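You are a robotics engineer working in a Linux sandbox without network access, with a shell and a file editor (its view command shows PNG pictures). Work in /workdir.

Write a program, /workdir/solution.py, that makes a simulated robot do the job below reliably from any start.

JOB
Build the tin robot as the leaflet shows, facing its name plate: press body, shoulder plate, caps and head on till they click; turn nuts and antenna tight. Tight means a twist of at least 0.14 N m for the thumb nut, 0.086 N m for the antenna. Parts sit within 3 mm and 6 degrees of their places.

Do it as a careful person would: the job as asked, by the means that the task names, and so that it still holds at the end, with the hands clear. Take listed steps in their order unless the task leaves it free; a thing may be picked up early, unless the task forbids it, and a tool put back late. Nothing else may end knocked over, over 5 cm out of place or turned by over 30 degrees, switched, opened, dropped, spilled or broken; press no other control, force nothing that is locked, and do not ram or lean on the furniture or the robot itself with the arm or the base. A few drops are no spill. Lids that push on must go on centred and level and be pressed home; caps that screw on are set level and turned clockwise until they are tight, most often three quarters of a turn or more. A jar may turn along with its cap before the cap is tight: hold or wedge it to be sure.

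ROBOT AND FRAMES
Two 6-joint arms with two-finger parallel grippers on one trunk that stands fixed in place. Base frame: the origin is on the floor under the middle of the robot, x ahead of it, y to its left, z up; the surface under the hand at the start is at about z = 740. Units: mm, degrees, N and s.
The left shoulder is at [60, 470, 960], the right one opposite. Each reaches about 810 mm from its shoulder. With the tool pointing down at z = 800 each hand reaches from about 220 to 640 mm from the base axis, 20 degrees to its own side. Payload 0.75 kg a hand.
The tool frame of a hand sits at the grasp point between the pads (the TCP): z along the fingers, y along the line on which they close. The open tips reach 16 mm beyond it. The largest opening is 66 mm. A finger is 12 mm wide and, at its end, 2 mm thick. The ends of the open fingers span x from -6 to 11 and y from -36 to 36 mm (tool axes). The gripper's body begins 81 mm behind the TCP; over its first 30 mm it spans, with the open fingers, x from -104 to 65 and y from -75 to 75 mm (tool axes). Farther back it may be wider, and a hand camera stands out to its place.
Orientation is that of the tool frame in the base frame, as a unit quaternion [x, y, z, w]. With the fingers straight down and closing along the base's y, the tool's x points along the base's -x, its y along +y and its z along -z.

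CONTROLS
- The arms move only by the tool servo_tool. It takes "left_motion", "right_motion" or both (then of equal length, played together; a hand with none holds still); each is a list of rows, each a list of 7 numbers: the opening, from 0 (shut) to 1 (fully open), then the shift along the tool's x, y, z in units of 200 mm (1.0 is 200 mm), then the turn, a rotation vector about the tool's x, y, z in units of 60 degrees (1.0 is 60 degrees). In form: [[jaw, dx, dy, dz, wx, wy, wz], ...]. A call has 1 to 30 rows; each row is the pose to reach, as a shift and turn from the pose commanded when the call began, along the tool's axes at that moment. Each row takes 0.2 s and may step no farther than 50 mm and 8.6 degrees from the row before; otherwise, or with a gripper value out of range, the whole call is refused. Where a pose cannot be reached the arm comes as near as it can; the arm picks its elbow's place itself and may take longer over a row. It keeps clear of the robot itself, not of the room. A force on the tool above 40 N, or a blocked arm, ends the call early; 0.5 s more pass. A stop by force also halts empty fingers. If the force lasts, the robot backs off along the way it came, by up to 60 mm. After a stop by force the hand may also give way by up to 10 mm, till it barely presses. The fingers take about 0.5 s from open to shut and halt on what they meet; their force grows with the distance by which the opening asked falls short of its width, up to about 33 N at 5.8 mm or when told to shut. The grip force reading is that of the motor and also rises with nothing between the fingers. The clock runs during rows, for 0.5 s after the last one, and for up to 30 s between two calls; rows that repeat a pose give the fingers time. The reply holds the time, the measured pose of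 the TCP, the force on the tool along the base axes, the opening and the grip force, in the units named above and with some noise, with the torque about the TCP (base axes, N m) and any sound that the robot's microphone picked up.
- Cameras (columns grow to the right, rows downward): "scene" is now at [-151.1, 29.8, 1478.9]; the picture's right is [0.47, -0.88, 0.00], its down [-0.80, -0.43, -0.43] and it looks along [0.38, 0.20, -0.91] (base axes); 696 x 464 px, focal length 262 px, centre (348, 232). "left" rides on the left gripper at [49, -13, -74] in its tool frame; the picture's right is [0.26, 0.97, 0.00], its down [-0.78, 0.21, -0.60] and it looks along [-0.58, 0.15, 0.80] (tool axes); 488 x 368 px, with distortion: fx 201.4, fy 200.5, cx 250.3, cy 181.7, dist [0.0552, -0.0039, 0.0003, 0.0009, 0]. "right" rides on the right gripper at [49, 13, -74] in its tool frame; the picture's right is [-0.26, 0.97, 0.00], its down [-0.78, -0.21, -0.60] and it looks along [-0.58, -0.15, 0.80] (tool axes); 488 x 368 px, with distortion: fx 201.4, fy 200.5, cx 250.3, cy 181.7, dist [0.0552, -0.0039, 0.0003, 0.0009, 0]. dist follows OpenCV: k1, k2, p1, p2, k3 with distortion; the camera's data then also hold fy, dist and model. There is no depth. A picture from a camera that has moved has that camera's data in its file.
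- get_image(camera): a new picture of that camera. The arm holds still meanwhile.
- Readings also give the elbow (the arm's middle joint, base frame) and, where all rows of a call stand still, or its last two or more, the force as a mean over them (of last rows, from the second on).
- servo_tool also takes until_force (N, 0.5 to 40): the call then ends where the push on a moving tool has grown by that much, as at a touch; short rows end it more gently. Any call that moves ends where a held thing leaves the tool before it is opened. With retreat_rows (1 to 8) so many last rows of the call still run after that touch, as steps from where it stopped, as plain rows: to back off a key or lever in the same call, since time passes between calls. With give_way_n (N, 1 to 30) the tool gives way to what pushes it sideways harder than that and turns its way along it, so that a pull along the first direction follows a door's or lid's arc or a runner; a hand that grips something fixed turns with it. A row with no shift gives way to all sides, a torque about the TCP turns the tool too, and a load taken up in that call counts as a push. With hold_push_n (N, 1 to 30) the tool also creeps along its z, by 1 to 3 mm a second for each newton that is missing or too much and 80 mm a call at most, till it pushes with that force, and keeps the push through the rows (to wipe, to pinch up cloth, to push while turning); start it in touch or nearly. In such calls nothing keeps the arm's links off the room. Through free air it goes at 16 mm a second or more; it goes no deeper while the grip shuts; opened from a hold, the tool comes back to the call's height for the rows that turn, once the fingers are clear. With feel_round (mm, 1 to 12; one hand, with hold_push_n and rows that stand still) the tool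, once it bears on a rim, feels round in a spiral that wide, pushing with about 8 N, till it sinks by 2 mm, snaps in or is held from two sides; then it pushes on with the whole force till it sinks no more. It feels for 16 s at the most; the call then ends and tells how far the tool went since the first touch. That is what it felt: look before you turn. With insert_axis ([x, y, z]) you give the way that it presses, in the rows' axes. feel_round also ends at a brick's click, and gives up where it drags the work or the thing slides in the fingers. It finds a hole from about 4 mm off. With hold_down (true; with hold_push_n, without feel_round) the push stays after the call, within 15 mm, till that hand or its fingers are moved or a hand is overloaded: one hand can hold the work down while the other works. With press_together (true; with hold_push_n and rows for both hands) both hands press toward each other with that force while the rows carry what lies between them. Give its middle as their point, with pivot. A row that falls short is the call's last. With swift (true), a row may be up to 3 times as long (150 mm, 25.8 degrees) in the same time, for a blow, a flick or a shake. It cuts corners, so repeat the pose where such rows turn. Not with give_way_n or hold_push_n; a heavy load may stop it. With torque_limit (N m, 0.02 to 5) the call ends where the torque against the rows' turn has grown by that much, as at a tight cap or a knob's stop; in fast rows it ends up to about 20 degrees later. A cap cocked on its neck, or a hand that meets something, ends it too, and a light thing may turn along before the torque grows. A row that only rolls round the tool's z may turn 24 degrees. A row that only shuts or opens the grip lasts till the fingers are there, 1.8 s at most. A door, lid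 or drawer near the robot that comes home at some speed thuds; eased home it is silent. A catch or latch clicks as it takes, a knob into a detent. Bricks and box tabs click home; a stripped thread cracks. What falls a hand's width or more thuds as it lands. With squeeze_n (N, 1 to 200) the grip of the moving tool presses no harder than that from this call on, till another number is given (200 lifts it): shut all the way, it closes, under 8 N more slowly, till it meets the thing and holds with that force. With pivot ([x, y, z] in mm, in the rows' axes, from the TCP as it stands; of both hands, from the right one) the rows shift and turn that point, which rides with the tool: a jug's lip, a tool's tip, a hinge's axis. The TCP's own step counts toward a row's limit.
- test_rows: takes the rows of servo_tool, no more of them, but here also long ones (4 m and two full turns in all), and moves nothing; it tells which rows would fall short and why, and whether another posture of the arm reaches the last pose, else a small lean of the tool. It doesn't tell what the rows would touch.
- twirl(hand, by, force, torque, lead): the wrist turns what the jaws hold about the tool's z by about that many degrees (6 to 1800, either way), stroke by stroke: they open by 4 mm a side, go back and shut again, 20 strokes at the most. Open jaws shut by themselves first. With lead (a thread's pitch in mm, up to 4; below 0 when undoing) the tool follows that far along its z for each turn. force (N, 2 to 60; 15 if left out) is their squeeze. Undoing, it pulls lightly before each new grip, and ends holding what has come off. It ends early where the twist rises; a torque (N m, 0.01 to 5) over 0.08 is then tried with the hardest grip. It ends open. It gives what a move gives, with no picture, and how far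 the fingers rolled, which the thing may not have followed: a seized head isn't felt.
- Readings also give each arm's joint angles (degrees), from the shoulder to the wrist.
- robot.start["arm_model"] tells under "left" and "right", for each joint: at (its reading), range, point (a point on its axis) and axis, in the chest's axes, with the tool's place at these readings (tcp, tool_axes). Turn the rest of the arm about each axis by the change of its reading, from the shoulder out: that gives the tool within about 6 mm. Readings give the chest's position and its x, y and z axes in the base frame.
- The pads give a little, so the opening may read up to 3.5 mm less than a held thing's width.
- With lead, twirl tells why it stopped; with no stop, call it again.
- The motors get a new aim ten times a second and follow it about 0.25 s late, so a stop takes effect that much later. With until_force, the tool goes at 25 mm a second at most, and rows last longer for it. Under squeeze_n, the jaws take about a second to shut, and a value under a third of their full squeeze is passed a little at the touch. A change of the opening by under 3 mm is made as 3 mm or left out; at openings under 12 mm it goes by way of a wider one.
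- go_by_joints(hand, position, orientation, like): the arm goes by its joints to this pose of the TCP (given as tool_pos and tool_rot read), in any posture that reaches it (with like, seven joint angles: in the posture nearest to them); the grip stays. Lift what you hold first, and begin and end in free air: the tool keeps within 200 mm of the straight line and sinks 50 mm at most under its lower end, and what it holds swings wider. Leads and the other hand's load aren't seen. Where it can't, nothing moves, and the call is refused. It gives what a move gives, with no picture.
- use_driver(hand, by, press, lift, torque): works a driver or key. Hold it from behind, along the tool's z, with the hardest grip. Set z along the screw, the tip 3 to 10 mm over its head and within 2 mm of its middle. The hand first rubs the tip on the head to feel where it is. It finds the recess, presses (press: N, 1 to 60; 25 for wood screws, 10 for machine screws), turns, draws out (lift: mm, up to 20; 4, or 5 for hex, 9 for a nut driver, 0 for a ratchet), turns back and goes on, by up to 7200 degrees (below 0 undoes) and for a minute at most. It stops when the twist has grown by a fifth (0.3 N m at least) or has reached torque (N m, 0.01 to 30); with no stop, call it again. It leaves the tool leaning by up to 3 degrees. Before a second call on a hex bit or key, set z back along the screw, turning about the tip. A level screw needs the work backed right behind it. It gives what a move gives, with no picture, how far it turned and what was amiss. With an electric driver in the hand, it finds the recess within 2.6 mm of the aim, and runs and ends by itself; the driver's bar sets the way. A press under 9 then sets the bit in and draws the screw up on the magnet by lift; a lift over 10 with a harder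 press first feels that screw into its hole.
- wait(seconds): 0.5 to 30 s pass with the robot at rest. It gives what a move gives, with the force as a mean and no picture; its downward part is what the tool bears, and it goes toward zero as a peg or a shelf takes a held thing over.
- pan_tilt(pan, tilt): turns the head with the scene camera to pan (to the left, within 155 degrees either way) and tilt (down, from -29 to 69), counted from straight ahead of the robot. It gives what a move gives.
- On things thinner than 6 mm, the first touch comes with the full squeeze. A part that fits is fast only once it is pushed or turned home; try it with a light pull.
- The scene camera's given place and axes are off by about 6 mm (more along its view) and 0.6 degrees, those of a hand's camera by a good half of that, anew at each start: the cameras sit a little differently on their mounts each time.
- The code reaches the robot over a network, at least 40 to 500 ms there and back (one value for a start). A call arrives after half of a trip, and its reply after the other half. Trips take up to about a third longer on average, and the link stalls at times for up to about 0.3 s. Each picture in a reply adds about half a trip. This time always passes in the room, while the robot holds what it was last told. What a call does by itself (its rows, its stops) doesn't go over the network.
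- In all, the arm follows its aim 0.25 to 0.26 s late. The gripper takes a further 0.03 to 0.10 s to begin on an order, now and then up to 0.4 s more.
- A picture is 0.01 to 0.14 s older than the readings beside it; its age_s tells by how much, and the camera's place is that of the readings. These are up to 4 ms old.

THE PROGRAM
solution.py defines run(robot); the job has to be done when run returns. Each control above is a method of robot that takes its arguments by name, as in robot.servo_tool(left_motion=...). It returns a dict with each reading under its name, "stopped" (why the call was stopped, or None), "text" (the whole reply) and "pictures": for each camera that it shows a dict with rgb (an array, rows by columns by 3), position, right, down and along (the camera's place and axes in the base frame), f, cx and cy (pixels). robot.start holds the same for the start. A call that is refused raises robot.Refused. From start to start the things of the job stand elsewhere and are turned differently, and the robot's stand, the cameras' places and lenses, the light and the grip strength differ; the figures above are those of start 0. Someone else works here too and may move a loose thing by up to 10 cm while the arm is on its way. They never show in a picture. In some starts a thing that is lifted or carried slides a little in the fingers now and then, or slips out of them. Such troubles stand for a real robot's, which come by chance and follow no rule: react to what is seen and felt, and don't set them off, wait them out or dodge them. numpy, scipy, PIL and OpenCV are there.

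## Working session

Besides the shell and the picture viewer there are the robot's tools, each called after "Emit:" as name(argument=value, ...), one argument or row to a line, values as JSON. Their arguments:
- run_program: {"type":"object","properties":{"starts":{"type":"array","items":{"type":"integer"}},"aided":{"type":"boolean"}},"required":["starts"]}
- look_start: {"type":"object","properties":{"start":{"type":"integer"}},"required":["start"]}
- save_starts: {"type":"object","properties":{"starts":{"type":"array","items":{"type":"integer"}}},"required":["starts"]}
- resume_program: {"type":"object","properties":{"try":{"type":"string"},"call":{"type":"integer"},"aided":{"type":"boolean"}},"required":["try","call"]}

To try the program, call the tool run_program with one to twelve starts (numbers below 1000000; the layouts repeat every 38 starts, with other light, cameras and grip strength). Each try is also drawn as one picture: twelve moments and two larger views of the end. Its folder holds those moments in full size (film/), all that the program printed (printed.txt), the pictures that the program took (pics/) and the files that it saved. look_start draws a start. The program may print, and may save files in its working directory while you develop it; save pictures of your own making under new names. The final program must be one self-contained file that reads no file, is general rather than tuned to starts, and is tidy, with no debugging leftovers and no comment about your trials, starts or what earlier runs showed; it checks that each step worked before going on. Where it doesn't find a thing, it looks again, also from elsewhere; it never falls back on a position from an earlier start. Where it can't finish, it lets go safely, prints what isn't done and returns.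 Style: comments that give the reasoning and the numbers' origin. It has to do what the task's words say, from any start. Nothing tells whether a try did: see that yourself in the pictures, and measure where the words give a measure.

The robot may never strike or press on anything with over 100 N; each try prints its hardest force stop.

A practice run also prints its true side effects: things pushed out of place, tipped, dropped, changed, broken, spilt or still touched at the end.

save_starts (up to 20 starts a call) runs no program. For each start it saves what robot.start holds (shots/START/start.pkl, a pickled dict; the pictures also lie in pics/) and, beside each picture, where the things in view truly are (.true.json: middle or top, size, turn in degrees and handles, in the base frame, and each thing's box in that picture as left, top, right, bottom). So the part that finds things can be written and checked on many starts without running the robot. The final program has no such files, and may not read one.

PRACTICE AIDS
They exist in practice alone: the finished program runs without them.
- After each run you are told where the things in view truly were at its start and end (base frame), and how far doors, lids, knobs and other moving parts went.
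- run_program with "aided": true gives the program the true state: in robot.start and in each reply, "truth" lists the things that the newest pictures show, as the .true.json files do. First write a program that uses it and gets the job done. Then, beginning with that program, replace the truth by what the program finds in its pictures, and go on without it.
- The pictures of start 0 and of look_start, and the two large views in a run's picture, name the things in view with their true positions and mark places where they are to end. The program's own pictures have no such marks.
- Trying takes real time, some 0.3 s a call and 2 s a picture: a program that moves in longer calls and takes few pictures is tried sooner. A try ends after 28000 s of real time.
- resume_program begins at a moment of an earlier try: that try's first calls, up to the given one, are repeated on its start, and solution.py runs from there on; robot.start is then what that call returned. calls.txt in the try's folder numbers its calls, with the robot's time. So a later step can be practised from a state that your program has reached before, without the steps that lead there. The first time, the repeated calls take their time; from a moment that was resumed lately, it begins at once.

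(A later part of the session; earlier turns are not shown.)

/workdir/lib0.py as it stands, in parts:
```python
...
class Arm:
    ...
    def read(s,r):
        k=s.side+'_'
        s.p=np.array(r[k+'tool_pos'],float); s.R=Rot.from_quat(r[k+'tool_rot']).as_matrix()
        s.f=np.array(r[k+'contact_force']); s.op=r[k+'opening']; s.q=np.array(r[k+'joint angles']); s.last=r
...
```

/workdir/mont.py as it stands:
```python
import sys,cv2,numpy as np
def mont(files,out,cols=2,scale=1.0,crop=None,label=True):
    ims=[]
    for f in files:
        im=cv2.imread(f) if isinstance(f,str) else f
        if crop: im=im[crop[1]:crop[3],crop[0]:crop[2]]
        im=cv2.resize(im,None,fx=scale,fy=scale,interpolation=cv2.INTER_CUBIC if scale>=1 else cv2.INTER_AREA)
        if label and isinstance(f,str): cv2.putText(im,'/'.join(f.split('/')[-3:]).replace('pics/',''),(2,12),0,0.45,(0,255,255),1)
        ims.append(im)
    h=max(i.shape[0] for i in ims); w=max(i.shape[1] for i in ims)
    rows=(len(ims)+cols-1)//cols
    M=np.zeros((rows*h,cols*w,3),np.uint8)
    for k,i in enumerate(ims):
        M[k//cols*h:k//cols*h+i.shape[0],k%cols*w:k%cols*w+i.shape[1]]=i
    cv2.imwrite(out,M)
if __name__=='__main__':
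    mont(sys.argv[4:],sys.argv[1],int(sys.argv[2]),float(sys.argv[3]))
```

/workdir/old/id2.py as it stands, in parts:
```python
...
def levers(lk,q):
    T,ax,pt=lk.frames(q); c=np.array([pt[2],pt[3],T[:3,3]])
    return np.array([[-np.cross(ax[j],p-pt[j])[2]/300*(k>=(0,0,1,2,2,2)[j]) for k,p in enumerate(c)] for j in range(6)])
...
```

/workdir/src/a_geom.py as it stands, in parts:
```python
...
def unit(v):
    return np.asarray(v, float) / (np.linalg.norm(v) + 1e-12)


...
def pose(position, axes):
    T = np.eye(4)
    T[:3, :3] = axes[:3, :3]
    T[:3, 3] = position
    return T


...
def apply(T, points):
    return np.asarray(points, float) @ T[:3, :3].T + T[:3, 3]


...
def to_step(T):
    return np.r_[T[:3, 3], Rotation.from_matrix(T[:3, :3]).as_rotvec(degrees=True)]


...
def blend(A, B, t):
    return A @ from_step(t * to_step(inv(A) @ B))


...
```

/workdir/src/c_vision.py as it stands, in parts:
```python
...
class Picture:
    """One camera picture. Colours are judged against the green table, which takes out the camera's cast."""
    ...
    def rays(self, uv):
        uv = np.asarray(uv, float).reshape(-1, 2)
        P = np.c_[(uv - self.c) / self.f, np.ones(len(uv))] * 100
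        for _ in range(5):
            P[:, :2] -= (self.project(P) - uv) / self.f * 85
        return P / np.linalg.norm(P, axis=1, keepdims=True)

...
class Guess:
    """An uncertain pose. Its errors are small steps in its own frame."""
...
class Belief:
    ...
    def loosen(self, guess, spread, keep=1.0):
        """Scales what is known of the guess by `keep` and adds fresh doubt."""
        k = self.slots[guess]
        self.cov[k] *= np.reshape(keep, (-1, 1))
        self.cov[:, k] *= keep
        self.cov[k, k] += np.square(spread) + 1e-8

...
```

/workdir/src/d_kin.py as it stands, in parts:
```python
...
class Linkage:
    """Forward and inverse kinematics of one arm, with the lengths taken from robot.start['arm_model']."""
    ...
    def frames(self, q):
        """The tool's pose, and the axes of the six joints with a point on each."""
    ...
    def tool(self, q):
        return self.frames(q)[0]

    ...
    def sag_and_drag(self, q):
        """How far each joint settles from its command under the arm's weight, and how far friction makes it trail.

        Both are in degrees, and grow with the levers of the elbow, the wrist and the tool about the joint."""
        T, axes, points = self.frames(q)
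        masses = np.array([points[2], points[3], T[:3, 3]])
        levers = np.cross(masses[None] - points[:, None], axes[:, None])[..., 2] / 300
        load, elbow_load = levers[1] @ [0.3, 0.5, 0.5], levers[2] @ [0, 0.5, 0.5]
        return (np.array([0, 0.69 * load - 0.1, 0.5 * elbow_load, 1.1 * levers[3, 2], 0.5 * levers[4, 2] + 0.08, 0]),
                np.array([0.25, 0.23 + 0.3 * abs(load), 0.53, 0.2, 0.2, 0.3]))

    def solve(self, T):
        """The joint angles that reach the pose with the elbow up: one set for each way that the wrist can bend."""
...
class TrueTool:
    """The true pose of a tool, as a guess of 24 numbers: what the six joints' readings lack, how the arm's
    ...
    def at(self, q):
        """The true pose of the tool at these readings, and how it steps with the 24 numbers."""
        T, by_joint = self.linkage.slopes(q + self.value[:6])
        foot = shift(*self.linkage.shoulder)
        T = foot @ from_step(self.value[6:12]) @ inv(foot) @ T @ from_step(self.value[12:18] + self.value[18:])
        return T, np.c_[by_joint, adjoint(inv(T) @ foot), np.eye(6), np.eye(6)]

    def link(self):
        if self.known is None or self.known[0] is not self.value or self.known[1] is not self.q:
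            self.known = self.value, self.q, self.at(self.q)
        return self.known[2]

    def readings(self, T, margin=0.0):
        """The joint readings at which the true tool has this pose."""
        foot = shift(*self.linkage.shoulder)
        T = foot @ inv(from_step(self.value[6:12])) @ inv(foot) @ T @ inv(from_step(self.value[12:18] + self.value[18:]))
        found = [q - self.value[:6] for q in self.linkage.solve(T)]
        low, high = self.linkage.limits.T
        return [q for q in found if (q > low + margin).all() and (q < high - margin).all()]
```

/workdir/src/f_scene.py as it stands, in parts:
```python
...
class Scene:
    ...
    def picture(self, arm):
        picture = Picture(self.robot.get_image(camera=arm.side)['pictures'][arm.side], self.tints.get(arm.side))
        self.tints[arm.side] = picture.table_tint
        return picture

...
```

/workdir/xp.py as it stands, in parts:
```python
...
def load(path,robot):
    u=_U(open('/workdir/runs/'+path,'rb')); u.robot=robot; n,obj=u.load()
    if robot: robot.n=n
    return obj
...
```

View /workdir/v/a.png

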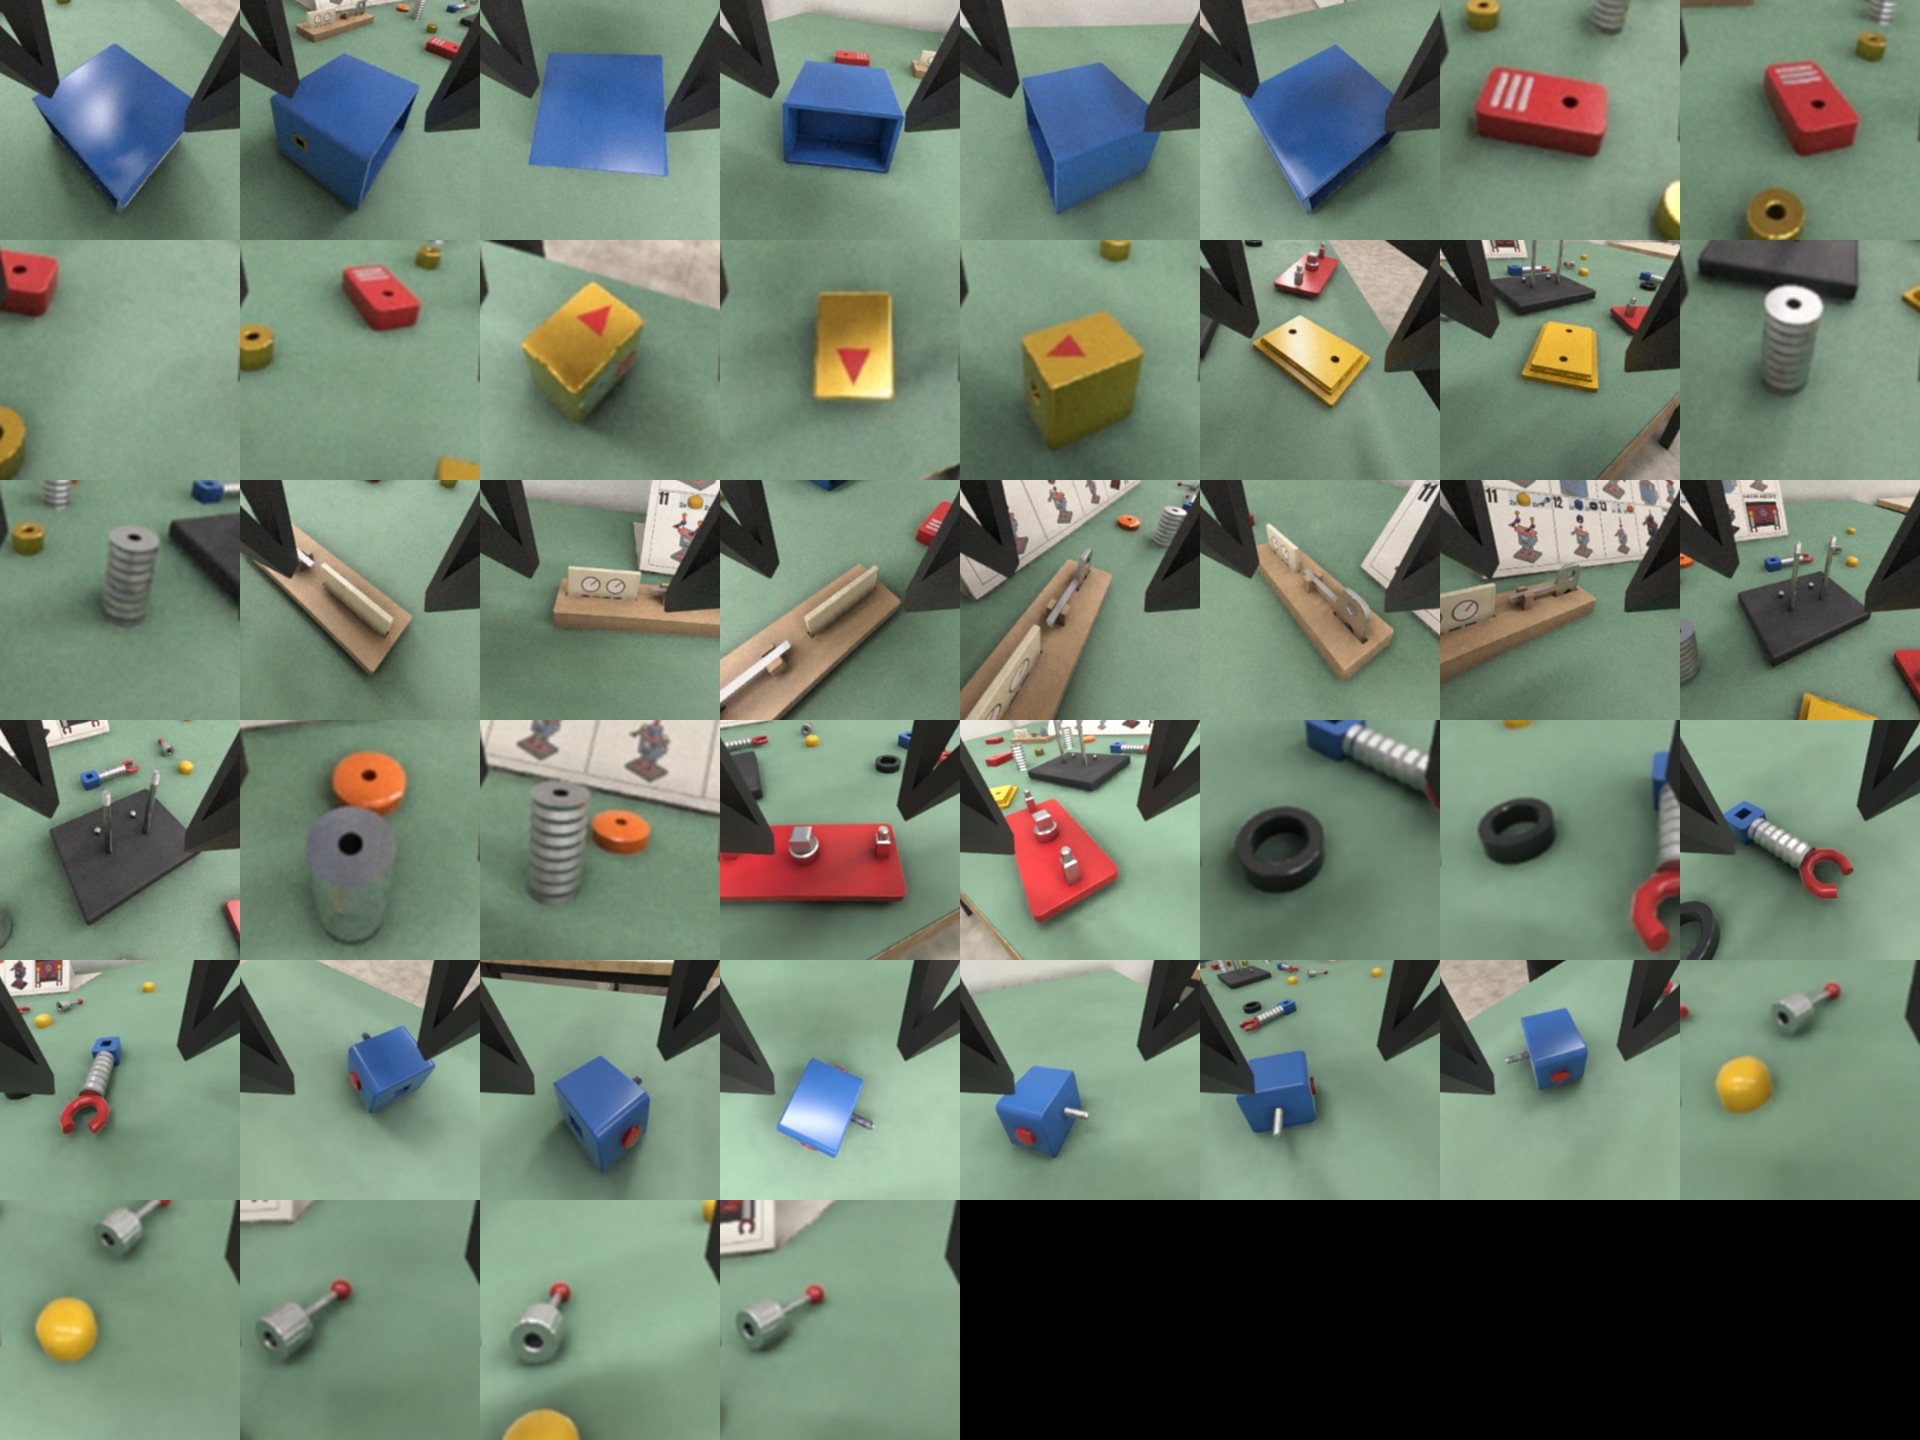

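```bash
cd /workdir && python3 -c "
from dev import *
st=pickle.load(open('shots/4/start.pkl','rb'))
print(Linkage(st,'left').limits.T, Linkage(st,'right').limits.T)
print([ (t['name'],t['centre'],t['yaw']) for t in json.load(open('shots/4/pics/000_scene.true.json'))['things']] if 0 else list(json.load(open('shots/4/pics/000_scene.true.json'))[0].items()) )
ims=[]
for f in ['042','045','049']:
    im=cv2.imread('runs/007_start4/pics/%s_left.png'%f); ims.append(cv2.rotate(cv2.resize(im[150:350,150:350],(600,600),interpolation=cv2.INTER_CUBIC),cv2.ROTATE_180))
ims=[np.clip((i/255.)**.55*255,0,255).astype(np.uint8) for i in ims]
for s in (4,7,12):
    im=cv2.imread('shots/%d/pics/000_scene.png'%s); ims.append(cv2.resize(im[0:280,280:560],(600,600),interpolation=cv2.INTER_CUBIC))
mont(ims,'v/a.png',3,1.0)
"; ls runs/016_start4/film; grep -n "force" runs/016_start4/log.txt | head -5; sed -n 1,30p runs/016_start4/log.txt | cut -c1-200
```

```text
[[-175. -104.    2. -175. -105. -175.]
 [ 175.   70.  178.  175.  126.  175.]] [[-175. -104.    2. -175. -105. -175.]
 [ 175.   70.  178.  175.  126.  175.]]
00_109s.png
01_116s.png
02_130s.png
03_137s.png
04_146s.png
05_155s.png
06_176s.png
07_185s.png
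08_197s.png
09_208s.png
10_232s.png
11_238s.png
5:left_contact_force: [0.2, -1.6, 1.5]
8:left_gripper_force: 28.6
13:right_contact_force: [3.5, 5.1, -2.2]
16:right_gripper_force: 0.1
26:left_contact_force: [-2.8, 3.6, -2.6]
#93 go_by_joints {'hand': 'right', 'position': [366.89282324900506, -9.02212735937374, 918.6258598404045], 'like': [52.299359595587234, 20.55580983418853, 0.0, 102.84404246616502, 47.23983844370706, 1
time_s: 111.1
left_tool_pos: [411.3, 70.2, 885.2]
left_tool_rot: [0.251, 0.968, -0.015, 0.01]
left_contact_force: [0.2, -1.6, 1.5]
left_ft_torque: [0.0, 0.06, 0.08]
left_opening: 21.3
left_gripper_force: 28.6
left_joint angles: [48.3, 38.8, 0.0, 65.1, 0.9, 74.3, 19.0]
left_elbow: [215.9, 295.0, 1157.1]
right_tool_pos: [363.7, -9.6, 900.4]
right_tool_rot: [-0.565, 0.731, 0.199, 0.327]
right_contact_force: [3.5, 5.1, -2.2]
right_ft_torque: [0.0, 0.07, 0.0]
right_opening: 66.0
right_gripper_force: 0.1
right_joint angles: [52.4, 22.4, 0.0, 102.7, 47.2, 16.1, -64.5]
right_elbow: [163.9, -336.2, 1215.0]
chest position: [-0.1, 0.1, 959.8]
chest axes: [[1.0, 0.0, 0.0], [0.0, 1.0, 0.0], [0.0, 0.0, 1.0]]
head pan, tilt: [4.4, 52.0]
#94 go_by_joints {'hand': 'left', 'position': [412.081760761851, 64.31969316496951, 906.3835502913564], 'like': [48.78336285824161, 37.444281022617076, 0.0, 63.36548419883785, 0.729382722671293, 75.50
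time_s: 112.1
left_tool_pos: [410.3, 71.2, 888.8]
left_tool_rot: [0.251, 0.968, -0.011, 0.006]
left_contact_force: [-2.8, 3.6, -2.6]
left_ft_torque: [-0.03, 0.03, -0.02]
left_opening: 21.3
left_gripper_force: 28.1
left_joint angles: [48.5, 38.8, 0.0, 64.3, 0.7, 75.7, 19.3]Traceback (most recent call last):
  File "<string>", line 5, in <module>
    print([ (t['name'],t['centre'],t['yaw']) for t in json.load(open('shots/4/pics/000_scene.true.json'))['things']] if 0 else list(json.load(open('shots/4/pics/000_scene.true.json'))[0].items()) )
                                                                                                                                    ~~~~~~~~~~~~~~~~~~~~~~~~~~~~~~~~~~~~~~~~~~~~~~~~~~~^^^
KeyError: 0
```

View /workdir/v/a.png

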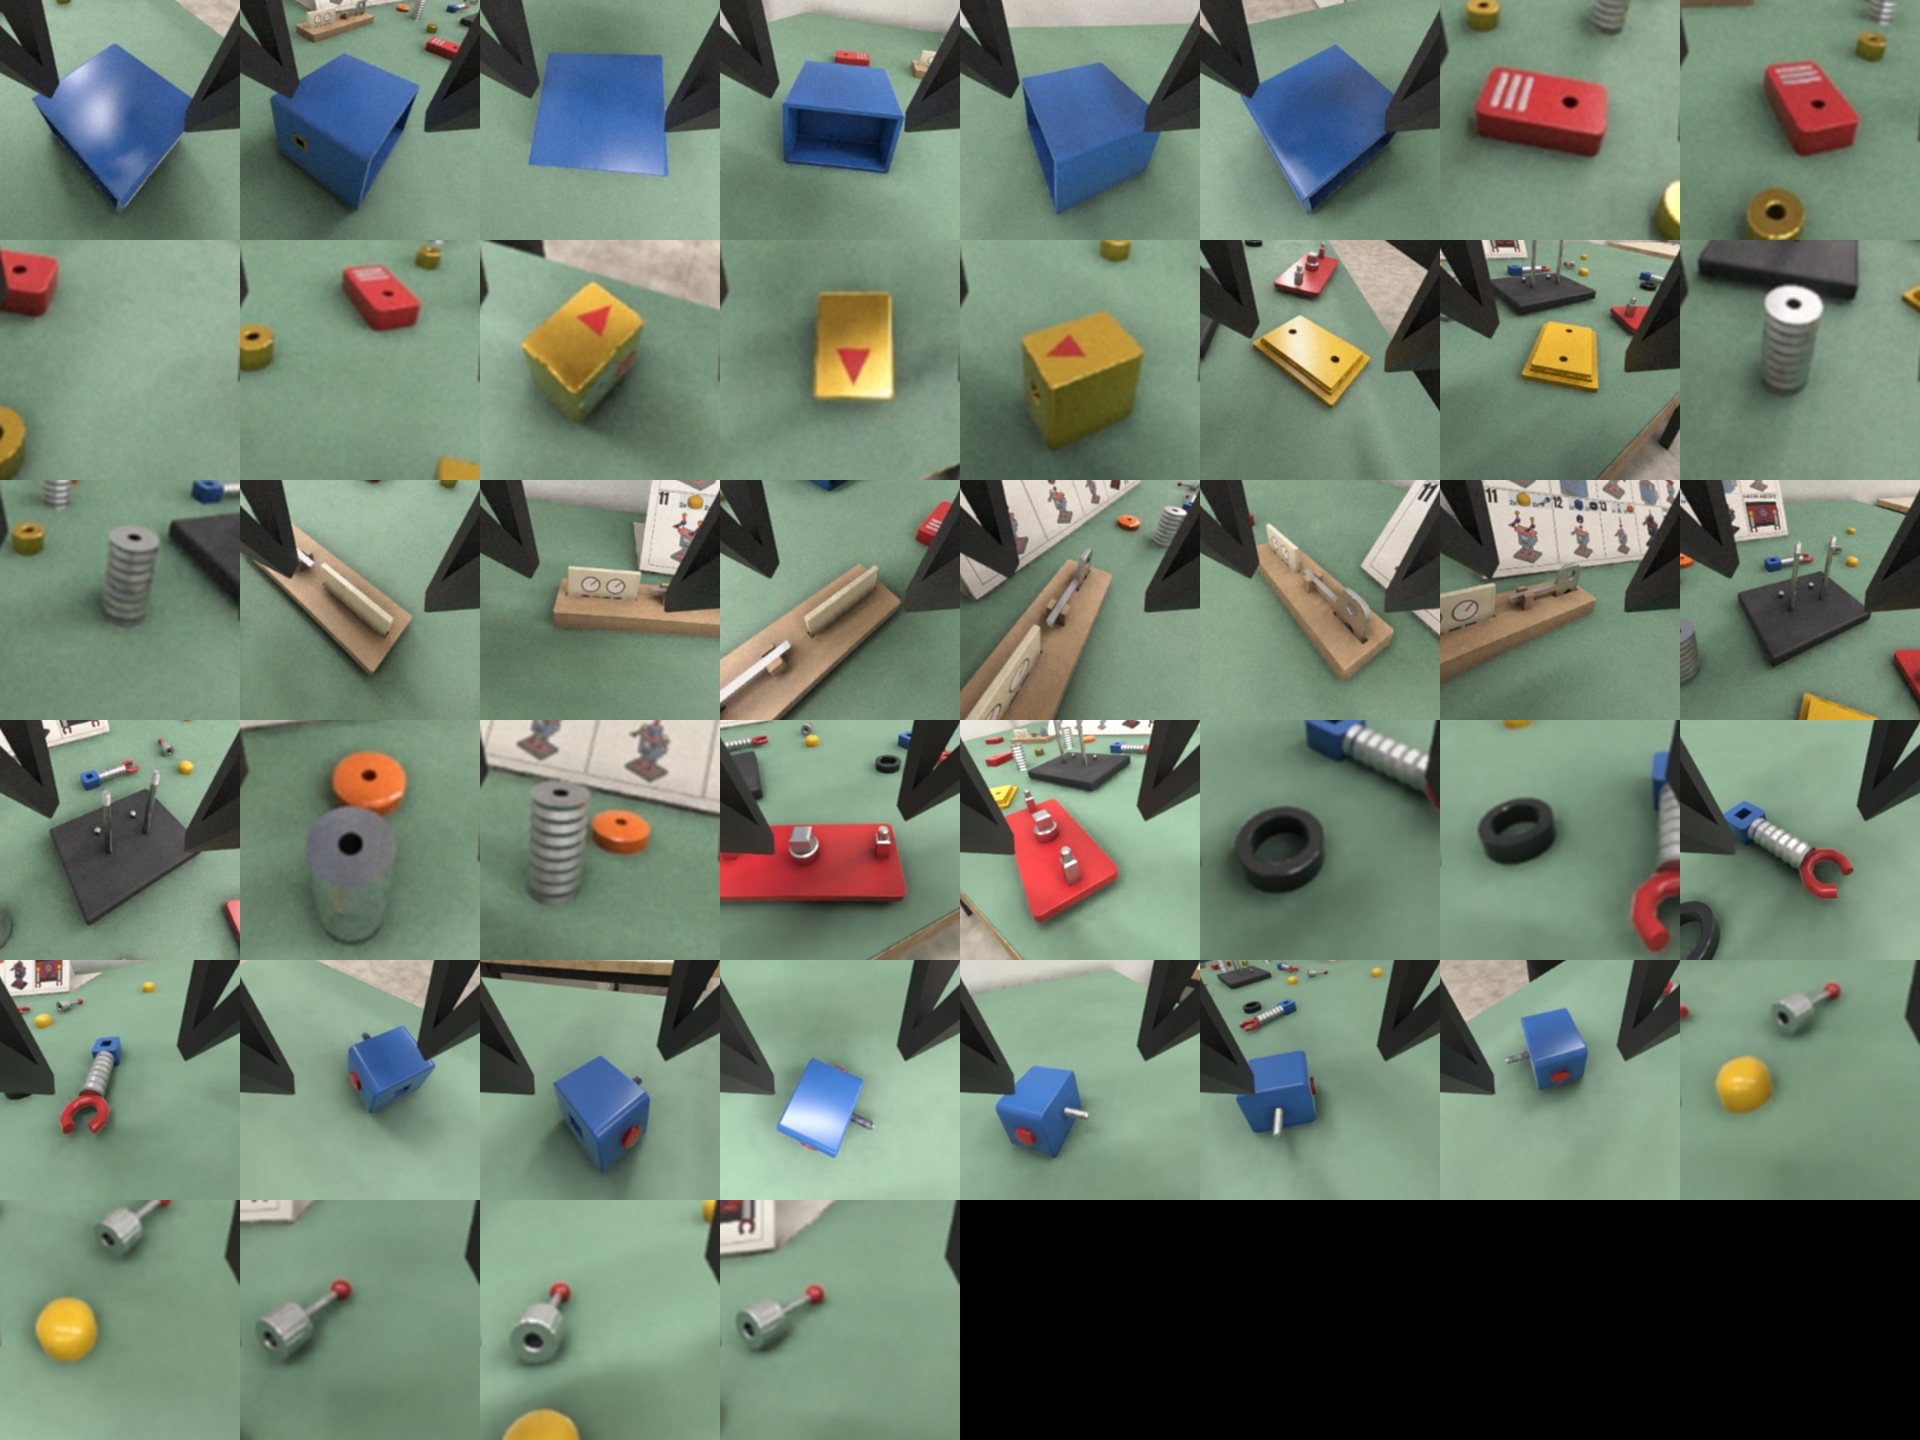

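```bash
cd /workdir && python3 -c "
from dev import *
ims=[]
for f in ['042','045','049']:
    im=cv2.imread('runs/007_start4/pics/%s_left.png'%f); ims.append(cv2.rotate(cv2.resize(im[50:290,150:390],(480,480),interpolation=cv2.INTER_CUBIC),cv2.ROTATE_180))
ims=[np.clip((i/255.)**.55*255,0,255).astype(np.uint8) for i in ims]
for s in (4,7):
    im=cv2.imread('shots/%d/pics/000_scene.png'%s); ims.append(cv2.resize(im[0:240,280:520],(480,480),interpolation=cv2.INTER_CUBIC))
im=cv2.imread('runs/016_start4/film/11_238s.png'); print(im.shape); ims.append(cv2.resize(im,(480,int(480*im.shape[0]/im.shape[1]))))
mont(ims,'v/a.png',3,1.0)
j=json.load(open('shots/4/pics/000_scene.true.json')); print(j.keys() if isinstance(j,dict) else j[0]); print(str(j)[:600])
"
```

```text
(400, 640, 3)
dict_keys(['time_s', 'things'])
{'time_s': 0.0, 'things': [{'name': 'robot stand', 'centre': [473.0, 48.0, 790.0], 'size': [130.0, 100.0, 100.0], 'yaw': 89.0, 'tilt': 0, 'foot_top_z': [740.0, 840.0], 'box': [326, 202, 375, 241]}, {'name': 'robot foot', 'centre': [609.0, 535.0, 748.0], 'size': [32.0, 57.0, 16.0], 'yaw': 17.0, 'tilt': 0, 'foot_top_z': [740.0, 756.0], 'box': [185, 176, 206, 189]}, {'name': 'robot leg', 'centre': [460.0, 176.0, 763.0], 'size': [24.0, 24.0, 46.0], 'yaw': -55.0, 'tilt': 0, 'foot_top_z': [740.0, 786.0], 'box': [298, 213, 309, 231]}, {'name': 'robot foot', 'centre': [472.0, 274.0, 748.0], 'size': [3
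```

View /workdir/v/a.png

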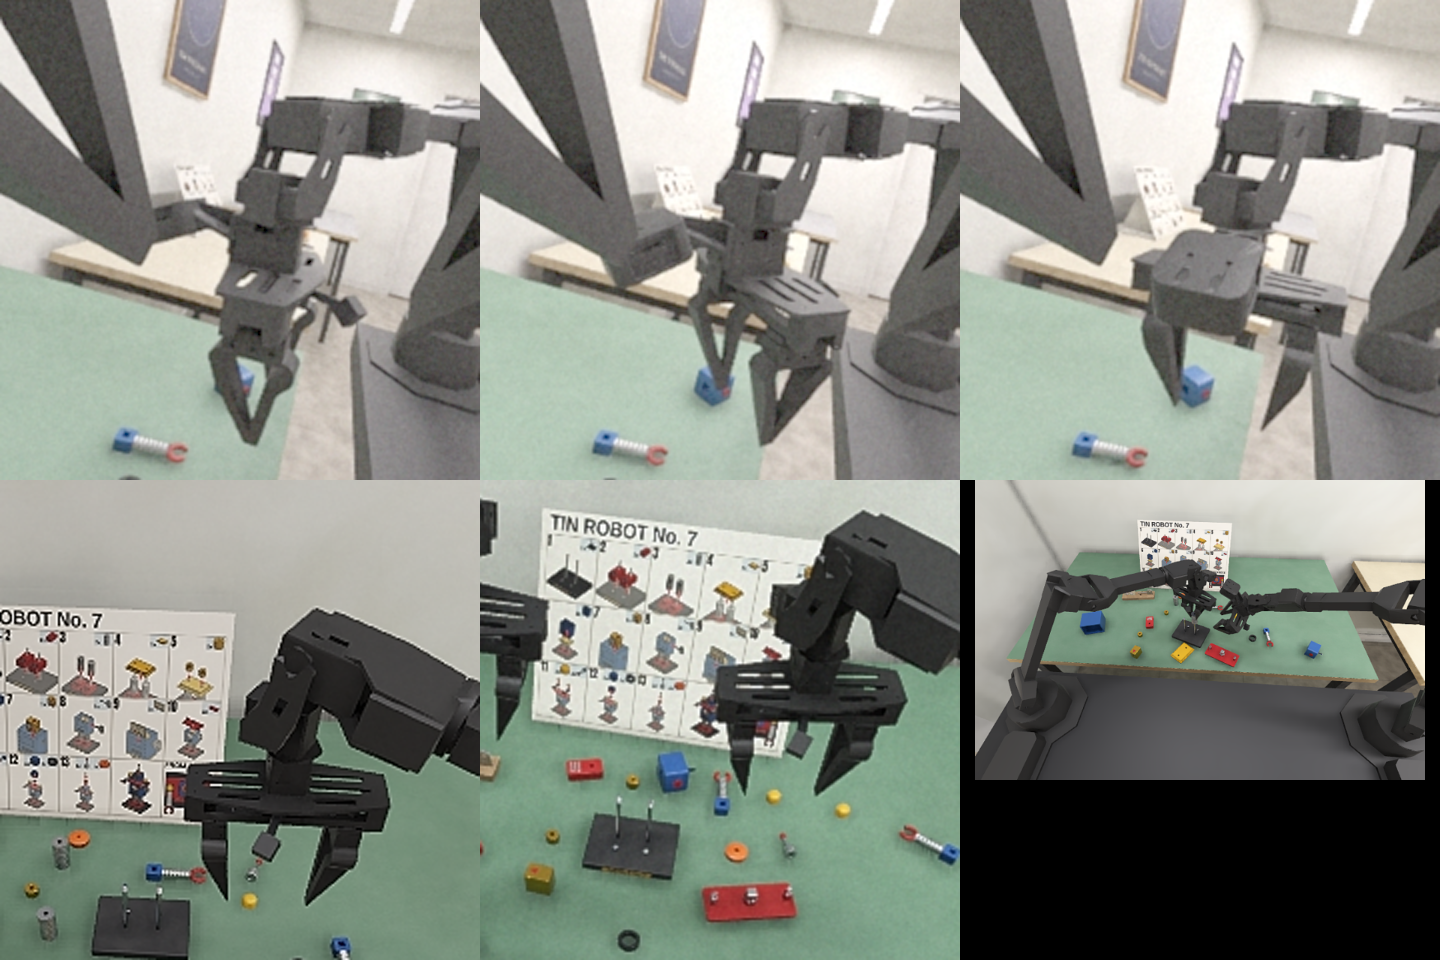

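```bash
cd /workdir && python3 -c "
from dev import *
def ray(p,uv): return p.read[:3,3],p.read[:3,:3]@p.rays(uv)[0]
def tab(p,uv):
    o,d=ray(p,uv); return o+d*(740-o[2])/d[2]
p=Picture(pickle.load(open('shots/7/start.pkl','rb'))['pictures']['scene'])
a,b=tab(p,(306,119.5)),tab(p,(431,138.5)); print(a,b,np.linalg.norm(a-b))
o,d=ray(p,(311.5,14)); e=unit(b-a); t=((a-o)@e)/(d@e); print(o+d*t-a, p.read[:3,3])
ims=[]
for s in range(38):
    j=json.load(open('shots/%d/pics/000_scene.true.json'%s))['things']
    print(s,sorted(set((t['name'][-6:],t['tilt']) for t in j if t['tilt']>2)),end='; ')
"

```

```text
[772.9  242.43 740.  ] [ 721.45 -180.89  740.  ] 426.44057049366256
[154.55 -18.78 262.56] [-135.     7.3 1487.3]
0 [('t body', 90)]; 1 [('t body', 90)]; 2 [('t body', 90)]; 3 [('t body', 90)]; 4 [('t body', 90)]; 5 [('t body', 90)]; 6 [('t body', 90)]; 7 [('t body', 90)]; 8 [('t body', 90)]; 9 [('t body', 90)]; 10 [('t body', 90)]; 11 [('t body', 90)]; 12 [('t body', 90)]; 13 [('t body', 90)]; 14 [('t body', 90)]; 15 [('t body', 90)]; 16 [('t body', 90)]; 17 [('t body', 90)]; 18 [('t body', 90)]; 19 [('t body', 90)]; 20 [('t body', 90)]; 21 [('t body', 90)]; 22 [('t body', 90)]; 23 [('t body', 90)]; 24 [('t body', 90)]; 25 [('t body', 90)]; 26 [('t body', 90)]; 27 [('t body', 90)]; 28 [('t body', 90)]; 29 [('t body', 90)]; 30 [('t body', 90)]; 31 [('t body', 90)]; 32 [('t body', 90)]; 33 [('t body', 90)]; 34 [('t body', 90)]; 35 [('t body', 90)]; 36 [('t body', 90)]; 37 [('t body', 90)]; 
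```

```bash
cd /workdir && cat > src/e_arm.py <<'EOF'


# ---------------------------------------------------------------------------
# Moving an arm. Targets are true poses of the tool; the commands lead them by
# the joints' sag and friction.
# ---------------------------------------------------------------------------

class Trouble(Exception):
    """A step did not go as meant; the message says what was seen or felt."""


def floats(values):
    return np.asarray(values, float).tolist()


def finger_balls():
    """Balls (x, y, z, radius) that fill the finger on the tool's +y side, with its pad at y = 0."""
    balls = []
    for z in (15.2, 12, 8, 3, -4, -13, -24, -37, -52, -70):
        t = min((16.2 - z) / 71.2, 1)
        inner, outer = 6.8 * t, 1.8 + 29.2 * t
        r = (outer - inner) / 2
        balls += [(x, inner + r, z, r) for x in np.linspace(-1.3 - 24.7 * t + r, 8.6 + 16 * t - r, 3)]
    return np.array(balls)


FINGER_BALLS = finger_balls()
# The rail, the large camera, the small camera and the motors, each about 5 mm over size.
PALM_BALLS = np.array([(x, y, -99, 24) for x in (-16, 16) for y in (-55, -28, 0, 28, 55)]
                      + [(-80, 0, -112, 36), (-48, 0, -128, 30), (52, -11, -84, 20), (52, 11, -84, 20),
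                         (0, 0, -138, 42), (0, 0, -178, 42)], float)


def moved(T, balls):
    return np.c_[apply(T, balls[:, :3]), balls[:, 3]]


class Arm:
    ROW_SHIFT, ROW_TURN = 48.0, 8.2     # Just under what servo_tool allows a row.
    FULL = 66.0
    # Degrees that each joint gives for 1 N m, from the torque that is read against the joints' lag.
    GIVE = np.array([0.3, 0.25, 0.4, 1.0, 1.0, 2.0])

    def __init__(self, robot, side, belief):
        self.robot, self.side, self.belief = robot, side, belief
        self.linkage = Linkage(robot.start, side)
        self.tool = belief.add(TrueTool(self.linkage), TrueTool.SPREAD)
        self.take(robot.start)
        self.picture = Picture(robot.start['pictures'][side])
        self.told_mount = inv(self.linkage.tool(self.q)) @ self.picture.read
        self.mount = belief.add(Guess(self.told_mount), [2.5, 2.5, 3.5, 0.3, 0.3, 0.3])
        self.jaw, self.held, self.other = self.FULL, None, None
        self.bias = np.zeros(6)
        self.lose_aim()

    @property
    def q(self):
        return self.tool.q

    @property
    def T(self):
        return self.tool.link()[0]

    def refine(self, q, read):
        """The joints are read to 0.1 degree, nearly 1 mm at the hand; the tool's pose tells them ten times finer."""
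        T, slopes = self.linkage.slopes(q)
        q = q + np.linalg.solve(slopes.T @ slopes + 0.1 * np.eye(6), slopes.T @ to_step(inv(T) @ read))
        if self.q is not None:
            keep = np.r_[np.ones(18), np.full(6, math.exp(-np.abs(q - self.q).sum() / 150 - 0.002))]
            self.tool.value = self.tool.value * keep
            self.belief.loosen(self.tool, TrueTool.SPREAD * np.sqrt(1 - keep ** 2), keep)
        self.tool.q = q

    def take(self, reply):
        """Takes over the readings of a reply."""
        own = {key[len(self.side) + 1:]: value for key, value in reply.items() if key.startswith(self.side + '_')}
        self.refine(np.delete(own['joint angles'], 2), pose(own['tool_pos'], Rotation.from_quat(own['tool_rot']).as_matrix()))
        self.opening, self.grip_force = own['opening'], own['gripper_force']
        self.force = np.array(own.get('mean force', own['contact_force']), float)

    def call(self, control, **arguments):
        try:
            reply = getattr(self.robot, control)(**arguments)
        except self.robot.Refused as refusal:
            raise Trouble('%s was refused: %s' % (control, refusal))
        self.take(reply)
        self.other.take(reply)
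        self.text = reply['text']
        self.stopped = reply['stopped'] or next((key for key in reply if 'out of reach' in key), None)

    def shoot(self):
        self.picture = Picture(self.robot.get_image(camera=self.side)['pictures'][self.side], self.picture.table_tint)
        self.refine(self.q, self.picture.read @ inv(self.told_mount))
        return self.picture

    def balls(self, q=None, opening=None):
        """Balls that fill the arm; those of the fingers come first."""
        q = self.q if q is None else q
        T, _, points = self.linkage.frames(q + self.tool.value[:6])
        finger = FINGER_BALLS + [0, (self.opening if opening is None else opening) / 2, 0, 0]
        links = np.r_[np.linspace(points[3], points[2], 7), np.linspace(points[2], points[1], 5)[1:3]]
        return np.r_[moved(self.tool.at(q)[0], np.r_[finger, finger * [1, -1, 1, 1], PALM_BALLS]),
                     np.c_[links, np.full(len(links), 45.0)]]

    def posture(self, T, near=None, spare=4.0):
        """The readings for a true pose, or None. The wrist stays bent one way, clear of its dead point,
        and the elbow keeps 16 degrees of bend; `spare` degrees are left to the joints' limits."""
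        found = [q for q in self.tool.readings(T, spare) if q[4] > 4 + 2 * spare and abs(q[3]) < 110
                 and q[2] - self.linkage.kink > 8 + 2 * spare]
        return found[0] if found and (near is None or np.abs(found[0] - near).max() < 60) else None

    def line(self, poses, step, near):
        """Readings along straight lines through true poses, `step` mm apart."""
        path = [near]
        for A, B in zip([poses[0]] + poses, poses):
            span = to_step(inv(A) @ B)
            n = math.ceil(max(np.linalg.norm(span[:3]) / step, np.linalg.norm(span[3:]) / min(6, 1 + step / 3), 1))
            for k in range(1, n + 1):
                path.append(self.posture(blend(A, B, k / n), path[-1], 0.5))
                if path[-1] is None:
                    raise Trouble('a straight move is out of reach of the %s arm' % self.side)
        return path[1:]

    def command(self, q, lean):
        """The command that brings the joints to rest at q, when they come from the sides that `lean` tells."""
        sag, drag = self.linkage.sag_and_drag(q)
        return q - sag + lean * drag - self.bias

    def lose_aim(self):
        """After a call that set its own course, the command is taken to be where the arm would rest."""
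        self.lean, self.sure = np.zeros(6), False
        self.aim = self.command(self.q, self.lean)

    def regain_aim(self):
        """Rows count from the last command, which a move by the joints makes known again. In free air only."""
        T = self.linkage.tool(self.aim)
        self.call('go_by_joints', hand=self.side, position=floats(T[:3, 3]), like=floats(np.insert(self.aim, 2, 0)),
                  orientation=floats(Rotation.from_matrix(T[:3, :3]).as_quat()))
        self.sure = not self.stopped

    def split(self, aims):
        """Puts in as many commands as it takes to keep each step within the limits of a row."""
        out, last = [], self.aim
        for aim in aims:
            n = 1
            while True:
                between = np.linspace(last, aim, n + 1)
                poses = [self.linkage.tool(q) for q in between]
                steps = np.array([to_step(inv(A) @ B) for A, B in zip(poses, poses[1:])])
                excess = max(np.linalg.norm(steps[:, :3], axis=1).max() / self.ROW_SHIFT,
                             np.linalg.norm(steps[:, 3:], axis=1).max() / self.ROW_TURN)
                if excess <= 1:
                    break
                n = max(n + 1, int(n * excess))
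            out += list(between[1:])
            last = aim
        return out

    def play(self, aims, jaw=None, **options):
        """Sends rows through these commands, with the opening in mm. Any early end is a Trouble."""
        self.jaw = self.jaw if jaw is None else min(jaw, self.FULL)
        aims = self.split(aims)
        while aims:
            start = inv(self.linkage.tool(self.aim))
            steps = np.array([to_step(start @ self.linkage.tool(aim)) for aim in aims[:30]])
            # A rotation vector wraps round at 180 degrees, so a call ends before that.
            steps = steps[np.logical_and.accumulate(np.linalg.norm(steps[:, 3:], axis=1) < 170)]
            rows = np.c_[np.full(len(steps), self.jaw / self.FULL), steps / np.repeat([200, 60], 3)]
            self.call('servo_tool', **{self.side + '_motion': floats(rows)}, **options)
            self.aim, aims = aims[len(rows) - 1], aims[len(rows):]
            note_joints(self)
            if self.stopped:
                self.lose_aim()
                raise Trouble('the %s arm was stopped: %s' % (self.side, self.stopped))

    def lead(self, path, last):
        """The commands that draw the joints along a path of readings; a joint that hardly moves keeps its lean."""
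        aims = []
        for q in path:
            moving = np.abs(q - last) > 0.15
            self.lean, last = np.where(moving, np.sign(q - last), self.lean), np.where(moving, q, last)
            aims.append(self.command(q, self.lean))
        return aims

    def glide(self, *poses, step=20.0, jaw=None):
        """Moves along straight lines."""
        self.play(self.lead(self.line([self.T, *poses], step, self.q)[1:], self.q), jaw)

    def land(self, start, end, step, jaw=None, free=True):
        """Moves from `start` to `end` so that it arrives within a millimetre.

        A joint stops anywhere within its band of friction, unless it is drawn there from a known side.
        So every joint is first wound back beyond that band. A landing in free air also teaches the bias."""
        path = self.line([start, end], step, self.q)
        travel = path[-1] - path[0]
        self.lean = np.where(np.abs(travel) > [0.5, 0.1, 0.1, 0.5, 0.5, 0.5], np.sign(travel), [1, 1, 1, 1, 0, 1])
        back = self.command(path[0], -self.lean) - self.lean * np.maximum(0.3 - 0.3 * np.abs(travel), 0)
        self.play([back, back] + [self.command(q, self.lean) for q in path[1:]], jaw)
        if free and self.sure:
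            self.bias += 0.3 * np.clip(self.q - path[-1], -0.4, 0.4)

    def bend(self, force):
        """What to add to the command for the tool to push with this force (N, base axes) and in no other way."""
        T, axes, points = self.linkage.frames(self.q)
        return self.GIVE * (np.cross(axes, T[:3, 3] - points) @ force) / 1000

    def grip(self, jaw, **options):
        self.play([self.aim], jaw, **options)
EOF
python3 - <<'EOF'
import re
s=open('/workdir/src/d_kin.py').read()
s=s.replace("np.array([0, 0.69 * load - 0.1, 0.5 * elbow_load, 1.1 * levers[3, 2], 0.5 * levers[4, 2] + 0.08, 0]),\n                np.array([0.25, 0.23 + 0.3 * abs(load), 0.53, 0.2, 0.2, 0.3]))",
"np.array([0, 0.69 * load + 0.05, 0.5 * elbow_load + 0.1, 1.1 * levers[3, 2], 0.5 * levers[4, 2] + 0.08, 0]),\n                np.array([0.34, 0.3 + 0.33 * abs(load), 0.5, 0.17, 0.1, 0.26]))")
open('/workdir/src/d_kin.py','w').write(s)
EOF
grep -n "0.34" src/d_kin.py; python3 -c "
from dev import *
st=pickle.load(open('shots/4/start.pkl','rb')); L=Linkage(st,'left'); print(L.kink,L.sag_and_drag(np.array([48.3,38.8,65,1,74,19.])))
# stiffness from peck log
import re
t=open('runs/016_start4/log.txt').read()
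D=pickle.load(open('runs/016_start4/id.pkl','rb'))
blocks=[b for b in t.split('#')[1:] if 'servo_tool' in b.split('\n')[0]]
A=[];B=[]
for b,d in zip(blocks,D):
    g=lambda k: np.array(eval(re.search(k+r': (\[.*?\])',b).group(1)))
    q=np.delete(g('left_joint angles'),2); T,ax,pt=L.frames(q)
    tau=np.cross(ax,T[:3,3]-pt)@g('left_contact_force')/1000+ax@g('left_ft_torque'); A.append(tau); B.append(d[3])
A=np.array(A);B=np.array(B)
for j in range(6): print(j,np.polyfit(A[:,j],B[:,j],1),np.polyfit(B[:,j],A[:,j],1)[0]**-1,np.corrcoef(A[:,j],B[:,j])[0,1],A[:,j].std())
"
```

```text
52:                np.array([0.34, 0.3 + 0.33 * abs(load), 0.5, 0.17, 0.1, 0.26]))
11.23110945851211 (array([ 0.  ,  1.43,  0.59, -0.01,  0.09,  0.  ]), array([0.34, 0.96, 0.5 , 0.17, 0.1 , 0.26]))
0 [0.01 0.09] 11.218984885414525 0.02277354902280847 0.2958493262489138
1 [ 0.03 -0.16] 0.29431845852205085 0.3039110259346779 1.9477872065133233
2 [0.11 0.16] 0.41245048658793876 0.5154823398640068 1.4336149592557415
3 [0.24 0.08] 5.62909743583665 0.20690641819752084 0.10389924772564
4 [-0.    0.25] -136.76439073002794 -0.005036271513380753 0.4595550767037082
5 [0.51 0.1 ] 13.077077804991385 0.19796093102359824 0.031018025733923305
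```

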